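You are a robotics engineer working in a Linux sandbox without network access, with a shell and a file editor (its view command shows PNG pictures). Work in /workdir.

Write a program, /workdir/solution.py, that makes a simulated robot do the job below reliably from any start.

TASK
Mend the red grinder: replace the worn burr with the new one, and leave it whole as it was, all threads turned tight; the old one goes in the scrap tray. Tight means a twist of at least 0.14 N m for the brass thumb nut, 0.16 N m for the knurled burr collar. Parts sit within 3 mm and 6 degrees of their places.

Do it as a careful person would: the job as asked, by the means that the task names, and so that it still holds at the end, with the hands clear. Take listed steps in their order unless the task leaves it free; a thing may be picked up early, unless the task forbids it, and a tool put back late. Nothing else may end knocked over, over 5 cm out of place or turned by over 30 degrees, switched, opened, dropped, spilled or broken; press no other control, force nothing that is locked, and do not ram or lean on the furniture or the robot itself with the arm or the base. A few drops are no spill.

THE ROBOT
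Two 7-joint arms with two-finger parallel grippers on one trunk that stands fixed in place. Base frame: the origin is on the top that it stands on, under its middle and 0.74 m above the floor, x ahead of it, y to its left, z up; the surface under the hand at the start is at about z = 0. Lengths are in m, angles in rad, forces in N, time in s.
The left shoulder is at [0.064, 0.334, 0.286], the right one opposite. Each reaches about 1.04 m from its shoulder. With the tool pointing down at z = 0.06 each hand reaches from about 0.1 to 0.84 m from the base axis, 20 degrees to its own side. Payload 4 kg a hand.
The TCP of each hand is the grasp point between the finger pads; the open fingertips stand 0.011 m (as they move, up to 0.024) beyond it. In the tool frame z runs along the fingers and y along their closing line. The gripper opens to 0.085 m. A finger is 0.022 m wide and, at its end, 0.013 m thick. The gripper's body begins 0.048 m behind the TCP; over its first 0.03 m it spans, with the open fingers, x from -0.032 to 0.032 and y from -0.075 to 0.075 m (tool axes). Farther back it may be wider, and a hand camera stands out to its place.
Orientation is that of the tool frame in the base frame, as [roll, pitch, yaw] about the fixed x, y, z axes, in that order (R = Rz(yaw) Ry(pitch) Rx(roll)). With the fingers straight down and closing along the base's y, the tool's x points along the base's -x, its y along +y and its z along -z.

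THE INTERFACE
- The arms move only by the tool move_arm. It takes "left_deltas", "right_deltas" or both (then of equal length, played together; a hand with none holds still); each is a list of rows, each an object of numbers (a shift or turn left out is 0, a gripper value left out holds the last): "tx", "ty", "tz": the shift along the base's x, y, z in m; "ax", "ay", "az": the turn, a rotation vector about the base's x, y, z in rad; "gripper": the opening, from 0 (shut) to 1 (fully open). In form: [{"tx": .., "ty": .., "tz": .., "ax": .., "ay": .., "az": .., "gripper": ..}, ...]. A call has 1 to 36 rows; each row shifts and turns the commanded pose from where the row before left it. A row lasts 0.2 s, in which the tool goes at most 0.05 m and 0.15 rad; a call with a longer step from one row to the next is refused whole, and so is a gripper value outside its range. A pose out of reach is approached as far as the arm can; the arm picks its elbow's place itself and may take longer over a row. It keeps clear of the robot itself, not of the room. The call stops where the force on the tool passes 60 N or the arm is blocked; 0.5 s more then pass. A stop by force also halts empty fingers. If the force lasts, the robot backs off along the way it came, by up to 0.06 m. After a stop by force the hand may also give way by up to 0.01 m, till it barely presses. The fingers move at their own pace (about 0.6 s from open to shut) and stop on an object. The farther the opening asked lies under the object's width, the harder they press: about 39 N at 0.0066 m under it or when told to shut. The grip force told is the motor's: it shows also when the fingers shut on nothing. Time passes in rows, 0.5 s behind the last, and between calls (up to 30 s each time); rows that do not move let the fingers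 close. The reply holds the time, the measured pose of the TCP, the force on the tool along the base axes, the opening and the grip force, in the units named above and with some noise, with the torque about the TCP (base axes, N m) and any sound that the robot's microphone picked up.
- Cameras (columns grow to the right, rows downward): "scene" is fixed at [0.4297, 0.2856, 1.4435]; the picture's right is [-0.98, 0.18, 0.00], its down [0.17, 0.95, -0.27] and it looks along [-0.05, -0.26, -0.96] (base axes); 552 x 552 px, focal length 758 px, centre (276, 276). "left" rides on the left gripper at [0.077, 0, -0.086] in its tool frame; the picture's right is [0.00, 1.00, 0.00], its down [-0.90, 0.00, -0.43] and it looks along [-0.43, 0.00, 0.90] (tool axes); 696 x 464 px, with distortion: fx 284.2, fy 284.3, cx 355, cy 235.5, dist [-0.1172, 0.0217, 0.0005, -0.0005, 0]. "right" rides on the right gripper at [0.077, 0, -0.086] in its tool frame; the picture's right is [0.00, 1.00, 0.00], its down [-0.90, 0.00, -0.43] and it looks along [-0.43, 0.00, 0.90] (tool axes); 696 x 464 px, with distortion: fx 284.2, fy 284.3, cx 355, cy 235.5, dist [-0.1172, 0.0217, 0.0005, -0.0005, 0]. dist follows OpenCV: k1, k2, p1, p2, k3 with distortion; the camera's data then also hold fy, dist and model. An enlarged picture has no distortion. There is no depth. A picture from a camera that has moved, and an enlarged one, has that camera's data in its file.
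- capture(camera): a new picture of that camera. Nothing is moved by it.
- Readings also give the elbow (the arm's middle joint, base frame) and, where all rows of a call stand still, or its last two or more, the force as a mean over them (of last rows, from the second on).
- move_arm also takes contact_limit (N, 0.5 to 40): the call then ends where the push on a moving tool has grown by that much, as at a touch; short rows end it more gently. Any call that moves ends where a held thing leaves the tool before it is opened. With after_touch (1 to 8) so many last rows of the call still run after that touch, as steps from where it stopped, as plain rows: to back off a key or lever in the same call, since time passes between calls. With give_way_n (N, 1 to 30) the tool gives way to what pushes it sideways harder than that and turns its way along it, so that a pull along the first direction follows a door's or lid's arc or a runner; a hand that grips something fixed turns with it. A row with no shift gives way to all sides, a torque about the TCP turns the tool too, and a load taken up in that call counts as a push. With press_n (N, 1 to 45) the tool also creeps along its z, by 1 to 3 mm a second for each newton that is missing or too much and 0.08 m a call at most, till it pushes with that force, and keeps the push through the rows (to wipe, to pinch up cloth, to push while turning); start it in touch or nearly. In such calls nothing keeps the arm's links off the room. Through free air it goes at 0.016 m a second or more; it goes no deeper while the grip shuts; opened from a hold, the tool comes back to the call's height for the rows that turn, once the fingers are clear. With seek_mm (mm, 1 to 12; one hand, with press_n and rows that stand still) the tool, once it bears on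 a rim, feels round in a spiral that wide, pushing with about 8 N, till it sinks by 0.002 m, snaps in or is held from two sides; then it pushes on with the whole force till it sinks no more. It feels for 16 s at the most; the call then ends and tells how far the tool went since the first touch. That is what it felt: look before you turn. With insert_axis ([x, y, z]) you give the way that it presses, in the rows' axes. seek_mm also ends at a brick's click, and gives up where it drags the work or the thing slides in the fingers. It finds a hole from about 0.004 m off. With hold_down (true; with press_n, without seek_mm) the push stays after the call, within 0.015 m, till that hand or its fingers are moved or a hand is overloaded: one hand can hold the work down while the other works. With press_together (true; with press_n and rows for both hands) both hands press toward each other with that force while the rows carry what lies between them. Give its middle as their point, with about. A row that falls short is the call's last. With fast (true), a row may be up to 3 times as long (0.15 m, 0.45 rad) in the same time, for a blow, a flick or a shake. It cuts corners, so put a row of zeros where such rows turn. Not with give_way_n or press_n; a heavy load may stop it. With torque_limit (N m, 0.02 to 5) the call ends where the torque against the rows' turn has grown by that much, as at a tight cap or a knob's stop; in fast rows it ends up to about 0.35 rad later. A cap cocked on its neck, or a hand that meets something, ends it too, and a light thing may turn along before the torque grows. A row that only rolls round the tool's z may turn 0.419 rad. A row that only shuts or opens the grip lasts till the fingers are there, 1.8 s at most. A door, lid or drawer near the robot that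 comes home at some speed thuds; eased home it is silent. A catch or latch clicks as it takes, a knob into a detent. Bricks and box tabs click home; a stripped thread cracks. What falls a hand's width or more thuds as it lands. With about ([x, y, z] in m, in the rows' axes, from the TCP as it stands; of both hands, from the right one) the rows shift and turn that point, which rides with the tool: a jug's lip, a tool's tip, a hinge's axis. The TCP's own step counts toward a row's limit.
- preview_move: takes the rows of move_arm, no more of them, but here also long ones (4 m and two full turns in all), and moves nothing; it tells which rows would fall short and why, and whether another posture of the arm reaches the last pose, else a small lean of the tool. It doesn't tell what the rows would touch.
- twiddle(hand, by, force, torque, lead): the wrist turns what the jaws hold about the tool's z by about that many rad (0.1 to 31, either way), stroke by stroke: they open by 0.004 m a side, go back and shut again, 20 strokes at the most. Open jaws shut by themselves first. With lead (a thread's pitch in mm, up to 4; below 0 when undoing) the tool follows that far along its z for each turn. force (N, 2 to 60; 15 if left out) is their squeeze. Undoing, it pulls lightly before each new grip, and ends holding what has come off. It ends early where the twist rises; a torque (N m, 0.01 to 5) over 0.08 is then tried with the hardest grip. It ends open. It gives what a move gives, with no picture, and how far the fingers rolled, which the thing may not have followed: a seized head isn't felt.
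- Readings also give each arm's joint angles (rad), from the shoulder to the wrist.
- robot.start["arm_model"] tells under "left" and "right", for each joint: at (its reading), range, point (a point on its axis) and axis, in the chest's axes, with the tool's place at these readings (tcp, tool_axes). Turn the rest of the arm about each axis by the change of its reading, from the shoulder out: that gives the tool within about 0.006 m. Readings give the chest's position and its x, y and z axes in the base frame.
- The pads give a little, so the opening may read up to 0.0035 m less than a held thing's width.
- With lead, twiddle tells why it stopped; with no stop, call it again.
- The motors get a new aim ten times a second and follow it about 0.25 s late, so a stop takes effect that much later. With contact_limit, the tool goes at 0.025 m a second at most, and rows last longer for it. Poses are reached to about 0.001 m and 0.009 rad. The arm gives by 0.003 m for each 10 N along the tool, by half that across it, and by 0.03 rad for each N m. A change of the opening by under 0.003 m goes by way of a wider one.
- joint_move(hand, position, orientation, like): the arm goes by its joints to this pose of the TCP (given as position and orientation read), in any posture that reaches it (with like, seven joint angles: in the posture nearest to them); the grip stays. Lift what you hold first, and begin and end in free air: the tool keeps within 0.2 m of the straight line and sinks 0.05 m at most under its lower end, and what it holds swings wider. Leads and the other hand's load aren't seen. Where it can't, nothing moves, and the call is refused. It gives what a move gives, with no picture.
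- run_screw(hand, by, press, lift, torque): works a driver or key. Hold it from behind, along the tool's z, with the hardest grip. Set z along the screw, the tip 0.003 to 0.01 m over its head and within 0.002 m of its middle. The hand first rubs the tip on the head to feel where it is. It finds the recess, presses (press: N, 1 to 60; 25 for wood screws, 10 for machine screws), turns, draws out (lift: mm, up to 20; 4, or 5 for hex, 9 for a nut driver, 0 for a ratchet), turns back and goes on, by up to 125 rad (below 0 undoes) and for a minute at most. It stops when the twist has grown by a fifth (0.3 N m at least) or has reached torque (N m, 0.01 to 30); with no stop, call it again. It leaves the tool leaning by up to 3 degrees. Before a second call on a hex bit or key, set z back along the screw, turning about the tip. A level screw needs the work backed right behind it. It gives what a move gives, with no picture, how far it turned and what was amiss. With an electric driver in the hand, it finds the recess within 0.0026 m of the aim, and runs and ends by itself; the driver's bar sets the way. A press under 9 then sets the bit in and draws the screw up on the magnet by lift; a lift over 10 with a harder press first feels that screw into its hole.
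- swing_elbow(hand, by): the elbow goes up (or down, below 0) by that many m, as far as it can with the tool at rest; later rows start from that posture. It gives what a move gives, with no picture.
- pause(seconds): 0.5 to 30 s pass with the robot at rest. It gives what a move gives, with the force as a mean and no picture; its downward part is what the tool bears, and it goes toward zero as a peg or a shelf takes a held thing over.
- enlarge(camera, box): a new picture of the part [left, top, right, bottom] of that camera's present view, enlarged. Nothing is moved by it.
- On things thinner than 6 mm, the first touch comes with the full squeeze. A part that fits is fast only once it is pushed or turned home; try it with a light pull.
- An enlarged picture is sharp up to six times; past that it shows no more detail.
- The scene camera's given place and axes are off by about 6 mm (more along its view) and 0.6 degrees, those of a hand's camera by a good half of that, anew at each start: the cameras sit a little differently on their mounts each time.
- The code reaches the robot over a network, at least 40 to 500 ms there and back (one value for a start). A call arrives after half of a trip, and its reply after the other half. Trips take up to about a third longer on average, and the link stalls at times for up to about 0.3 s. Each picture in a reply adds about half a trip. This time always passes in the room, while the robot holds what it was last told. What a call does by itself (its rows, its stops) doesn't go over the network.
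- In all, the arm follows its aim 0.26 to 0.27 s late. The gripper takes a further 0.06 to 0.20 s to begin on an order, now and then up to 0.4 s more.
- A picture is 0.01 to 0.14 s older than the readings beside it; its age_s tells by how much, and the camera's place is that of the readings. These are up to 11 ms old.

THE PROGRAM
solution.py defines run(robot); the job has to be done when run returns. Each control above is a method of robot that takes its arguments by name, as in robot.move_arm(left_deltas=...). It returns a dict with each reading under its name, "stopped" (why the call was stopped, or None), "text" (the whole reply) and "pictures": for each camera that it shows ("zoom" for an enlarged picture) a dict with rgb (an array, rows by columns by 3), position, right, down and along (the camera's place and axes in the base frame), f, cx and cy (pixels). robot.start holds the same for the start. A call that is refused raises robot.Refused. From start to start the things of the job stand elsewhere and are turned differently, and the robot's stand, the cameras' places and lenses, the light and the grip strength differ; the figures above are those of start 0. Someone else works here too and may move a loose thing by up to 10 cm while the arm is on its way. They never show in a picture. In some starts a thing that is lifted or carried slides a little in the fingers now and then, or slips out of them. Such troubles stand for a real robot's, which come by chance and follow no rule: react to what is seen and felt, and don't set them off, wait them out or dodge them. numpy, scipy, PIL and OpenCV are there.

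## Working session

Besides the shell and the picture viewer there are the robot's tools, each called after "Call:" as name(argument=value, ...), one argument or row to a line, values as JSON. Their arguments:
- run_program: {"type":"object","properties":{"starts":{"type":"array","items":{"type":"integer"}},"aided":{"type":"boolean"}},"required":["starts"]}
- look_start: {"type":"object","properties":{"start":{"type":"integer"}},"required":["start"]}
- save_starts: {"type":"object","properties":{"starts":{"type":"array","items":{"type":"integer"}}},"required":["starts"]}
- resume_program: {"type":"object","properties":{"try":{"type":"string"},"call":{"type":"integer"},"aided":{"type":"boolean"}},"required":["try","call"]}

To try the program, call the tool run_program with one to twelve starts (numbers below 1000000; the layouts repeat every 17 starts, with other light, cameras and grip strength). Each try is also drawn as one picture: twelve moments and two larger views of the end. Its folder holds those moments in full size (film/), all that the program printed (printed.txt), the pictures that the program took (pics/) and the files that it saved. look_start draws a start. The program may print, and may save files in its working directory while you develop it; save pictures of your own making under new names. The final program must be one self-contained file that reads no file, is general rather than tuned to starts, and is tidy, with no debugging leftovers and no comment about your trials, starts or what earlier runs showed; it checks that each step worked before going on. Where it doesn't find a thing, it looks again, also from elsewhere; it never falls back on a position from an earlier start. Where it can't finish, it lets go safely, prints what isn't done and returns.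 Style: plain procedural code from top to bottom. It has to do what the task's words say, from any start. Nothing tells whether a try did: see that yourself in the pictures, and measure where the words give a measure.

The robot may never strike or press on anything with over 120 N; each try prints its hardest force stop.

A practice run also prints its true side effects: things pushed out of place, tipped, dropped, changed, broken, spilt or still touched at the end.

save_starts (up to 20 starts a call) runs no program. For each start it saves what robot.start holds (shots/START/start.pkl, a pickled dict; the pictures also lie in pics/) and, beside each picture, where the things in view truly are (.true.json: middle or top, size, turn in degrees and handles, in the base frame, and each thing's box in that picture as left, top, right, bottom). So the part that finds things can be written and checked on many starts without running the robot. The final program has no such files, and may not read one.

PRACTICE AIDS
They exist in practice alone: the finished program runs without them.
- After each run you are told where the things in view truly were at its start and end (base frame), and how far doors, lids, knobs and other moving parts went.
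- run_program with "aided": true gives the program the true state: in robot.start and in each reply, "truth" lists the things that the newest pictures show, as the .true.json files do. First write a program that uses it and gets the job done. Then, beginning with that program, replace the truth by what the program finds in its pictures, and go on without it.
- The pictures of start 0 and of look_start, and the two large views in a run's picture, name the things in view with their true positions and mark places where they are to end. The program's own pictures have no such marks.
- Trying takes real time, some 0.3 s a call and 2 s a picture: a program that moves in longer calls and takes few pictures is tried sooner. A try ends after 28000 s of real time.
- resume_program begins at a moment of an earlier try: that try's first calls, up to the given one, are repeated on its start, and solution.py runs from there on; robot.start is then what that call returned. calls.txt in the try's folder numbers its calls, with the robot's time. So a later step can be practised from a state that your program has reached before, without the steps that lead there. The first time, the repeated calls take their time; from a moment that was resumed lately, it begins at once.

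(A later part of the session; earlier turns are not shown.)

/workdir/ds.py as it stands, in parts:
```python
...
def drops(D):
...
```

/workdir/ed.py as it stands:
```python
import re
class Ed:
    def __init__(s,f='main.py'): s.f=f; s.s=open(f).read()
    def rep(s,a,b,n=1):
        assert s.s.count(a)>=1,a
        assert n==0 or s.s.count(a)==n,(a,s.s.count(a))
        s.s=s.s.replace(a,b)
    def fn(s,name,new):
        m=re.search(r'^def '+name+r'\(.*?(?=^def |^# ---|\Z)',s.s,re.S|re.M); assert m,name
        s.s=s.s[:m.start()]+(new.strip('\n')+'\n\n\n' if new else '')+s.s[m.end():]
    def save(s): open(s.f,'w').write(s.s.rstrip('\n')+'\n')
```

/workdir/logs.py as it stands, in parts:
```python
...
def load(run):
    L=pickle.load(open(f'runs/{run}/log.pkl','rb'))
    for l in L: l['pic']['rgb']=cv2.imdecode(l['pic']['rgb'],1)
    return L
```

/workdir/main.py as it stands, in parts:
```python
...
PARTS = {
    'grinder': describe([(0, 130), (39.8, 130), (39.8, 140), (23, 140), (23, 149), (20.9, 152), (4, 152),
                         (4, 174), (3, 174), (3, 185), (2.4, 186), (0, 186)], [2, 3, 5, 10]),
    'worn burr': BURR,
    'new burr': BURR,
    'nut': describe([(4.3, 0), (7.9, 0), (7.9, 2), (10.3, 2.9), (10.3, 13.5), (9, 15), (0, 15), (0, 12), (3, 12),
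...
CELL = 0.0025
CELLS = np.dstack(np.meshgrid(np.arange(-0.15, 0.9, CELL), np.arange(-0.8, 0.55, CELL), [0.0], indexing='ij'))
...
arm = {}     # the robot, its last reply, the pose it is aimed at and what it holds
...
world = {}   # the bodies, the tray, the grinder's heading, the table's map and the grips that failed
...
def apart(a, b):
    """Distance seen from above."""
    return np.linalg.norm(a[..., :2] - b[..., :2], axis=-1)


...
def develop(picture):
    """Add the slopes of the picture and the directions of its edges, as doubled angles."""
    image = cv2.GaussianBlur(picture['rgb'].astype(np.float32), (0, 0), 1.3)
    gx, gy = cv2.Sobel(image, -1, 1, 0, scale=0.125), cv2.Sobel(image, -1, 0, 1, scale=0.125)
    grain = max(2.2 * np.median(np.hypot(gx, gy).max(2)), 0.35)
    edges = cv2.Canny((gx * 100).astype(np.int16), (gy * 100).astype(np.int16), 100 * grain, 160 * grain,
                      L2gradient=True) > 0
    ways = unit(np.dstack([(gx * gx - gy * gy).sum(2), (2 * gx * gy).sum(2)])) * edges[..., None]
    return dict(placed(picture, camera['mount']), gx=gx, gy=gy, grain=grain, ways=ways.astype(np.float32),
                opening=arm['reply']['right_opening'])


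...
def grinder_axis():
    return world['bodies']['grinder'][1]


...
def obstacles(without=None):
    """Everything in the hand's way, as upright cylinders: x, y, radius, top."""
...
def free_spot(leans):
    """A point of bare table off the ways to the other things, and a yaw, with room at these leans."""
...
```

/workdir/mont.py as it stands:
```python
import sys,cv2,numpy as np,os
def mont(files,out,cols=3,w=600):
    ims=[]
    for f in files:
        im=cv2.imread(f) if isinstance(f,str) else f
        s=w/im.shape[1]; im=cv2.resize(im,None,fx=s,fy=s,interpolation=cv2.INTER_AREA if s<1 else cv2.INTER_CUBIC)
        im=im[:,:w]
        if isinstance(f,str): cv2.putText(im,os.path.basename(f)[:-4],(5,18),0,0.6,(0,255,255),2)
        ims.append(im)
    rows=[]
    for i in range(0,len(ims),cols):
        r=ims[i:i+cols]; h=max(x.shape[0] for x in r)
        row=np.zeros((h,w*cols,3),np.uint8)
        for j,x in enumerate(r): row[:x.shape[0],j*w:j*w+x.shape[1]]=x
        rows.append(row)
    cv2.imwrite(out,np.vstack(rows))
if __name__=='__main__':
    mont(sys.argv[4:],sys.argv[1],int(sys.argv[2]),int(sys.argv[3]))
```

View /workdir/runs/028_start110/film.png

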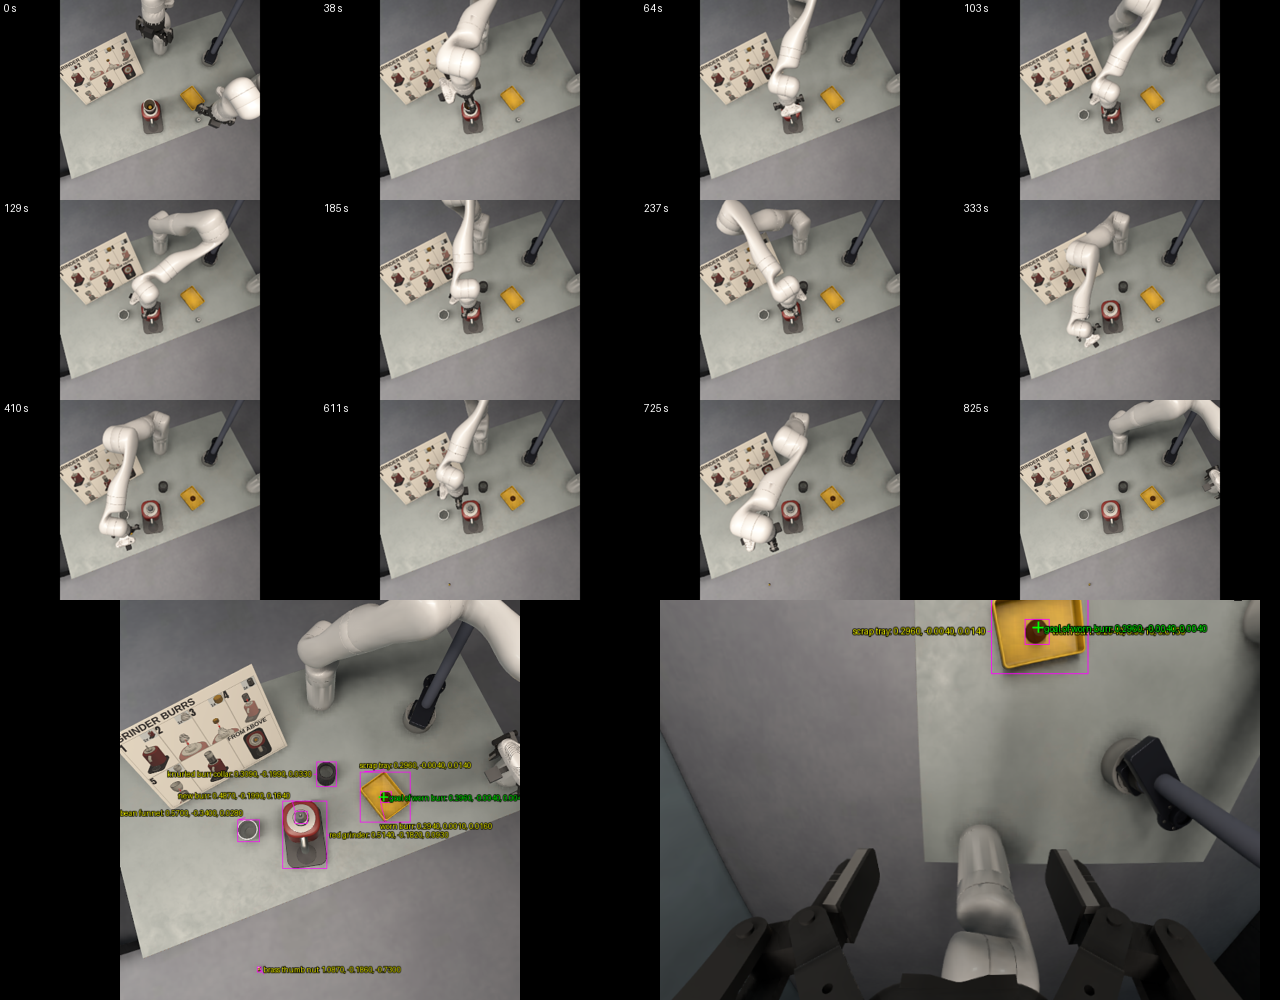

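View /workdir/runs/028_start111/film.png

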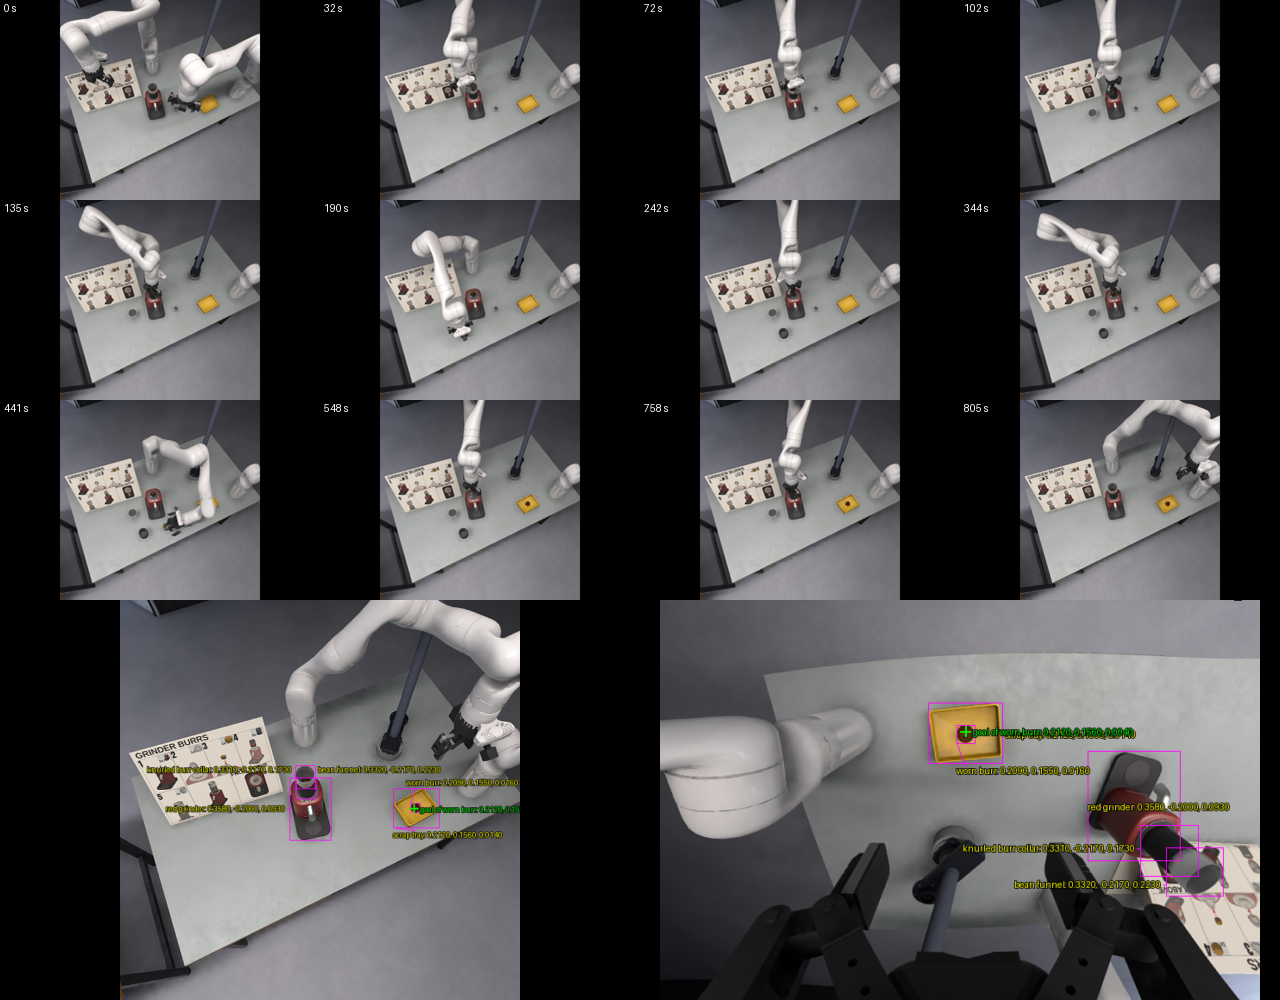

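```bash
cd /workdir; ls runs/028_start110 runs/028_start110/pics | head -90 | tr '\n' ' '; cat runs/028_start110/printed.txt
```

```text
runs/028_start110: calls.txt film film.png pics printed.txt solution.py  runs/028_start110/pics: 000_left.json 000_left.png 000_right.json 000_right.png 000_scene.json 000_scene.png 005_right.json 005_right.png 006_zoom.json 006_zoom.png 010_zoom.json 010_zoom.png 011_right.json 011_right.png 016_zoom.json 016_zoom.png 020_zoom.json 020_zoom.png 023_zoom.json 023_zoom.png 024_right.json 024_right.png 028_zoom.json 028_zoom.png 032_zoom.json 032_zoom.png 033_right.json 033_right.png 037_right.json 037_right.png 039_right.json 039_right.png 040_zoom.json 040_zoom.png 044_zoom.json 044_zoom.png 045_zoom.json 045_zoom.png 064_zoom.json 064_zoom.png 068_zoom.json 068_zoom.png 069_zoom.json 069_zoom.png 121_zoom.json 121_zoom.png 125_zoom.json 125_zoom.png 126_zoom.json 126_zoom.png 213_zoom.json 213_zoom.png 216_zoom.json 216_zoom.png 217_zoom.json 217_zoom.png 229_right.json 229_right.png 238_zoom.json 238_zoom.png 241_zoom.json 241_zoom.png 246_zoom.json 246_zoom.png 257_zoom.json 257_zoom.png 258_zoom.json 258_zoom.png 262_zoom.json 262_zoom.png 266_zoom.json 266_zoom.png 267_zoom.json 267_zoom.png 272_zoom.json 272_zoom.png 277_zoom.json 277_zoom.png 287_zoom.json 287_zoom.png 290_zoom.json The nut slipped out of the fingers.
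Stopped: the nut was not found. Not done: fit the nut, fit the collar, fit the funnel, check the worn burr
```

```bash
cd /workdir && cat > drops.py <<'E'
import pickle,glob,re,numpy as np,cv2,main as M
FULL={'funnel':'bean funnel','collar':'knurled burr collar','nut':'brass thumb nut','new burr':'new burr','worn burr':'worn burr'}
R=[]
for d in sorted(glob.glob('runs/0*/log2.pkl')):
    f=d[:-9]
    if int(f[5:8])<16: continue
    txt=open(f+'/out.txt').read()
    dr=re.findall(r'DROP (.*) at (\[.*\]) call (\d+)',txt)
    if not dr: continue
    D=pickle.load(open(d,'rb')); ax=D['world']['bodies']['grinder'][1]
    for n,p,c in dr:
        p=np.array(eval(p)); c=int(c); before=None; end=None
        for q in D['log']:
            t=q['truth'].get(FULL[n])
            if q['call']<=c: before=t
            elif t and t!=before: end=t; break
        e=np.array(end['centre']) if end else np.array([9,9,-1.])
        R.append((f[5:],n,p,e,M.apart(p,ax),M.apart(p,e),end['tilt'] if end else -1))
pickle.dump(R,open('drops.pkl','wb'))
E
python3 drops.py; python3 - <<'E'
import pickle,numpy as np
R=pickle.load(open('/workdir/drops.pkl','rb'))
for n in ('funnel','collar','nut','burr'):
    print(n)
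    for lab,sel in (('low<0.14',lambda r:r[2][2]<0.14),('mid, clear',lambda r:r[2][2]>=0.14 and r[4]>0.085),('high near',lambda r:r[2][2]>=0.14 and 0.015<r[4]<=0.085),('on axis',lambda r:r[2][2]>=0.14 and r[4]<=0.015)):
        print('  ',lab,sorted(int(1000*min(r[5],.999)) for r in R if n in r[1] and sel(r)))
E
```

```text
funnel
   low<0.14 [22, 23, 28, 52, 59, 66, 91]
   mid, clear [8, 17, 21, 30, 42, 44, 47, 48, 64, 82, 83, 99, 108, 141, 173]
   high near [31, 31, 32, 33, 33, 34, 63, 69, 72, 131, 141, 284, 670]
   on axis [1, 113, 390]
collar
   low<0.14 [1, 1, 1, 2, 10, 13, 19, 21, 23, 24, 27, 76, 78, 81, 300]
   mid, clear [20, 172, 183, 303]
   high near [24, 30, 36, 43, 144, 168, 213, 268, 344, 368, 925, 999]
   on axis [13, 111]
nut
   low<0.14 [12, 12, 12, 18, 18, 21, 21, 22, 23, 36, 40, 109]
   mid, clear [7, 12, 13, 14, 18, 78, 170]
   high near [21, 33, 71, 76, 84, 196, 419]
   on axis [12]
burr
   low<0.14 [1, 1, 1, 2, 2, 4, 4, 5, 6, 6, 7, 13, 13, 14, 23, 31, 36, 57]
   mid, clear [0, 1, 3, 7, 8, 11, 12, 13, 26, 38, 51, 63, 70, 128, 133, 135, 171]
   high near [19, 33, 34, 52, 62, 105, 120, 130, 133, 181, 188, 399]
   on axis [169]
```

```bash
cd /workdir && cp main.py main_old.py && python3 - <<'E'
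from ed import Ed
e=Ed()
e.rep('''    world['table'] = table | known & (hull > 0)
''','''    world.update(table=table | known & (hull > 0), top=hull)
''')
e.rep('''    """A point of bare table off the ways to the other things, and a yaw, with room at these leans."""
    name = arm['held'][0]
    inland = cv2.distanceTransform(world['table'].astype(np.uint8), cv2.DIST_L2, 3)[::8, ::8] * CELL
    spots, inland = CELLS[::8, ::8][inland > 0.05], inland[inland > 0.05]
    things = obstacles()
    room = np.minimum((apart(spots[:, None], things) - things[:, 2]).min(1), inland - 0.02) - PARTS[name]['radius']
''','''    """A bare point, far from the table's edge and off the ways to other things, and a yaw with room at these leans."""
    name = arm['held'][0]
    bare, inland = [cv2.distanceTransform(world[key].astype(np.uint8), cv2.DIST_L2, 3)[::8, ::8] * CELL
                    for key in ('table', 'top')]
    spots, bare, inland = [values[bare > 0.05] for values in (CELLS[::8, ::8], bare, inland)]
    things = obstacles()
    room = np.minimum((apart(spots[:, None], things) - things[:, 2]).min(1), bare - 0.02) - PARTS[name]['radius']
''')
e.rep('''    merit = np.minimum(room, 0.07) - strain - 0.1 * apart(spots, grinder_axis()) - 0.1 * in_the_way
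''','''    merit = np.minimum(room, 0.07) - strain - 0.1 * apart(spots, grinder_axis()) - 0.1 * in_the_way
    merit += (0.05 if name == 'funnel' else 0.25) * np.minimum(inland, 0.25)  # the funnel hardly rolls
''')
e.save()
E
cat > spots.py <<'E'
import pickle,glob,numpy as np,cv2,sys,importlib
import main as A, main_old as B
from mont import mont
lay={}
for d in sorted(glob.glob('runs/02[0237]_*/log2.pkl')): lay[int(d.split('start')[1].split('/')[0])%17]=d
ims=[]
for k,d in sorted(lay.items()):
    D=pickle.load(open(d,'rb')); W=D['world']
    nb=[q['bodies']['new burr'] for q in D['log'] if 'new burr' in q['bodies']][0]
    hull=np.zeros(W['table'].shape,np.uint8); cv2.fillConvexPoly(hull,cv2.convexHull(cv2.findNonZero(W['table'].astype(np.uint8))),1)
    im=np.dstack([hull*60+W['table']*90]*3).astype(np.uint8).copy()
    px=lambda p:(int((p[1]+0.8)/A.CELL),int((p[0]+0.15)/A.CELL))
    for M,th in ((B,1),(A,-1)):
        M.world.clear(); M.world.update(W); M.world['top']=hull; M.world['bodies']={'grinder':W['bodies']['grinder'],'new burr':nb}
        M.reachable=lambda p:True; M.arm.update(shoulder=np.array([0.064,-0.334,0.286]),held=None)
        if M is B:
            for x,y,r,t in M.obstacles(): cv2.circle(im,px((x,y)),int(r/A.CELL),(0,0,120),-1)
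        for n,c in (('funnel',(255,255,255)),('collar',(255,80,0)),('nut',(0,220,255))):
            M.arm['held']=(n,np.array([0,0,M.PARTS[n]['waist'][0]+0.01]),-M.UP); M.arm['reply']={'right_opening':2*M.PARTS[n]['radius']}
            s,y=M.free_spot([0.0]); M.world['bodies'][n]=(n,s,M.UP); cv2.circle(im,px(s),int(M.PARTS[n]['radius']/A.CELL)+(2 if th>0 else 0),c,th)
    cv2.circle(im,px((0.064,-0.334)),5,(0,255,0),-1); cv2.putText(im,str(k),(5,25),0,0.8,(0,255,255),2); ims.append(im)
mont(ims,'v/a.png',4,400)
E
python3 spots.py
```

```text
(no output)
```

View /workdir/v/a.png

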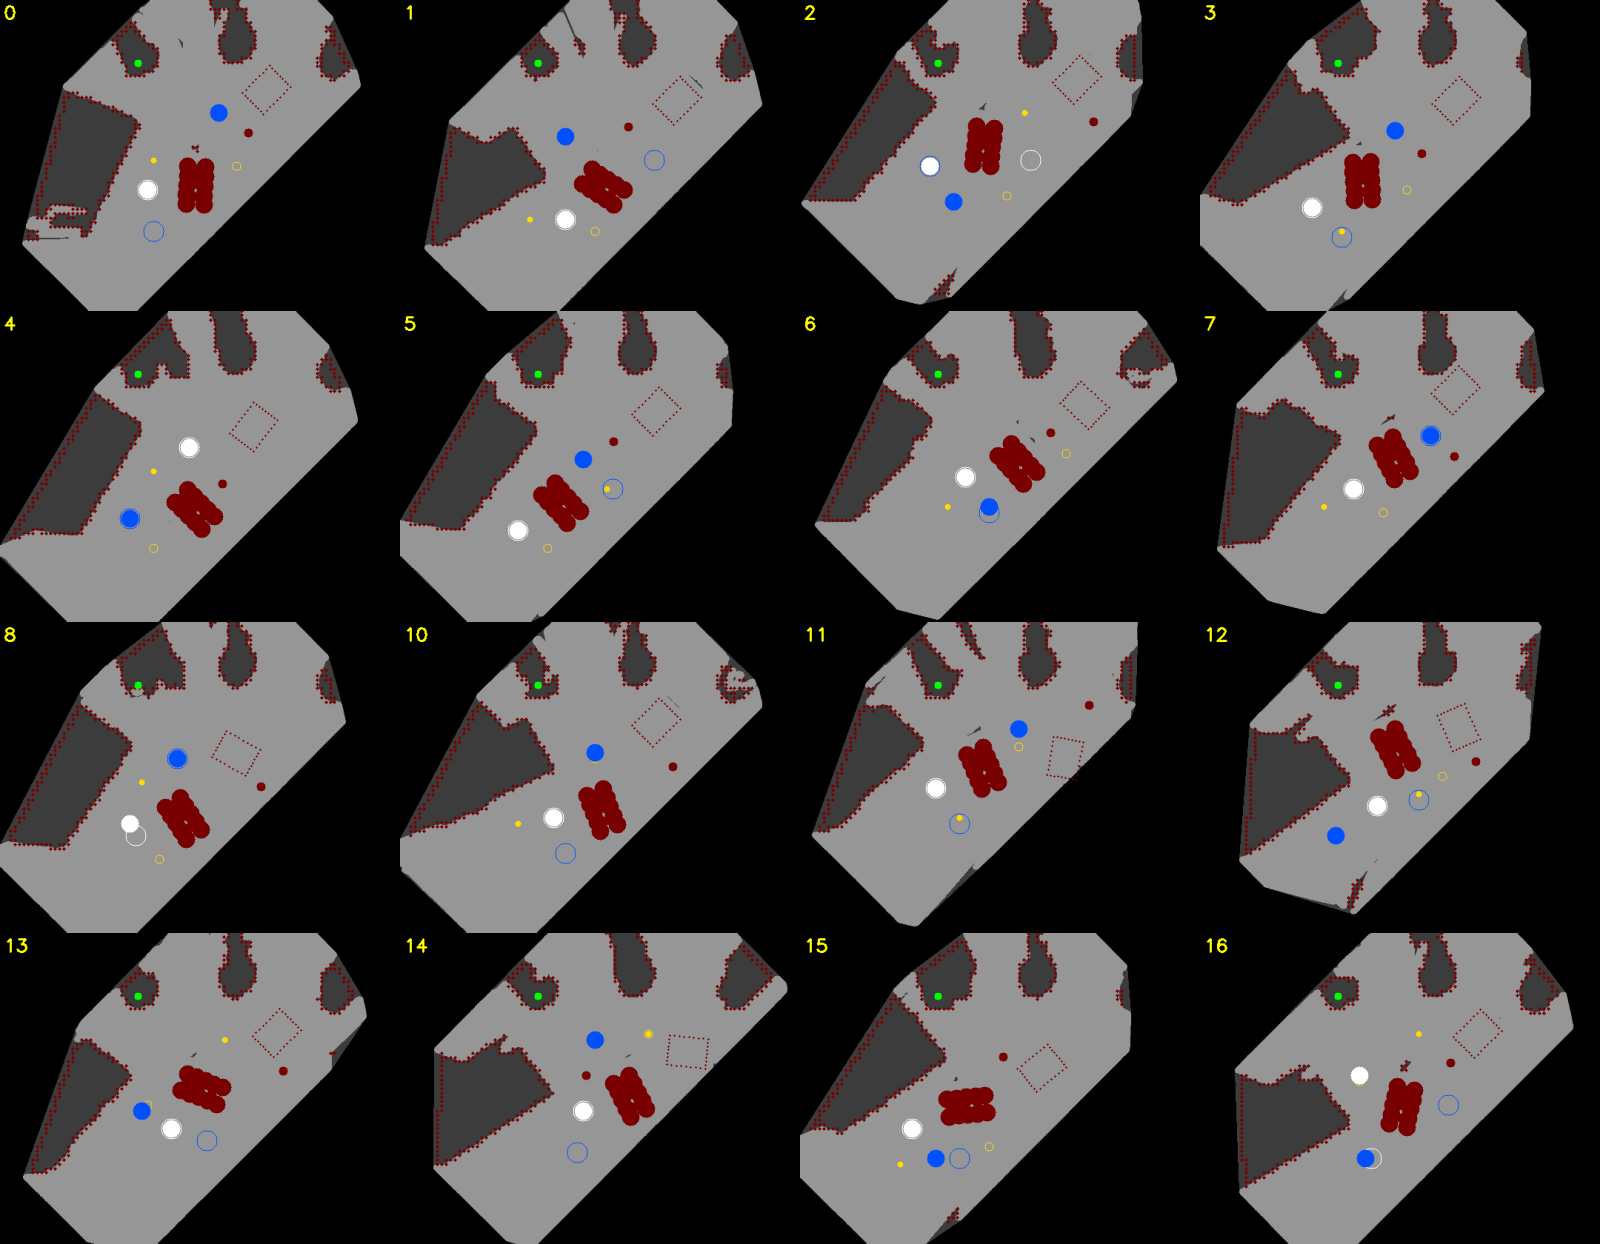

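```bash
cd /workdir && ls && wc -l main.py solution.py main_v5.py && cmp solution.py main_v5.py && echo same; diff main.py main_v5.py; awk 'length>120' main.py | head
```

```text
b_new.txt
b_old.txt
bench.py
build.sh
dat.py
data.py
dev.py
drops.pkl
drops.py
ds.py
e1.py
e2.py
e3.py
e4.py
ed.py
lg.sh
lib0.py
logs.py
main.py
main_old.py
main_v1.py
main_v2.py
main_v3.py
main_v4.py
main_v5.py
mkbench.py
mont.py
mounts.pkl
ortho0.py
pics
prof.py
runs
shots
show.py
skel.py
sol_dev.py
solution.py
spots.py
start0
sur.py
t1.py
t10.py
t11.py
t12.py
t13.py
t14.py
t15.py
t16.py
t17.py
t2.py
t3.py
t4.py
t5.py
t6.py
t7.py
t8.py
t9.py
table.txt
top.txt
tr.py
v
vis.py
  1495 main.py
  1493 solution.py
  1493 main_v5.py
  4481 total
same
909c909
<     world.update(table=table | known & (hull > 0), top=hull)
---
>     world['table'] = table | known & (hull > 0)
1211c1211
<     """A bare point, far from the table's edge and off the ways to other things, and a yaw with room at these leans."""
---
>     """A point of bare table off the ways to the other things, and a yaw, with room at these leans."""
1213,1215c1213,1214
<     bare, inland = [cv2.distanceTransform(world[key].astype(np.uint8), cv2.DIST_L2, 3)[::8, ::8] * CELL
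<                     for key in ('table', 'top')]
<     spots, bare, inland = [values[bare > 0.05] for values in (CELLS[::8, ::8], bare, inland)]
---
>     inland = cv2.distanceTransform(world['table'].astype(np.uint8), cv2.DIST_L2, 3)[::8, ::8] * CELL
>     spots, inland = CELLS[::8, ::8][inland > 0.05], inland[inland > 0.05]
1217c1216
<     room = np.minimum((apart(spots[:, None], things) - things[:, 2]).min(1), bare - 0.02) - PARTS[name]['radius']
---
>     room = np.minimum((apart(spots[:, None], things) - things[:, 2]).min(1), inland - 0.02) - PARTS[name]['radius']
1224d1222
<     merit += (0.05 if name == 'funnel' else 0.25) * np.minimum(inland, 0.25)  # the funnel hardly rolls
```

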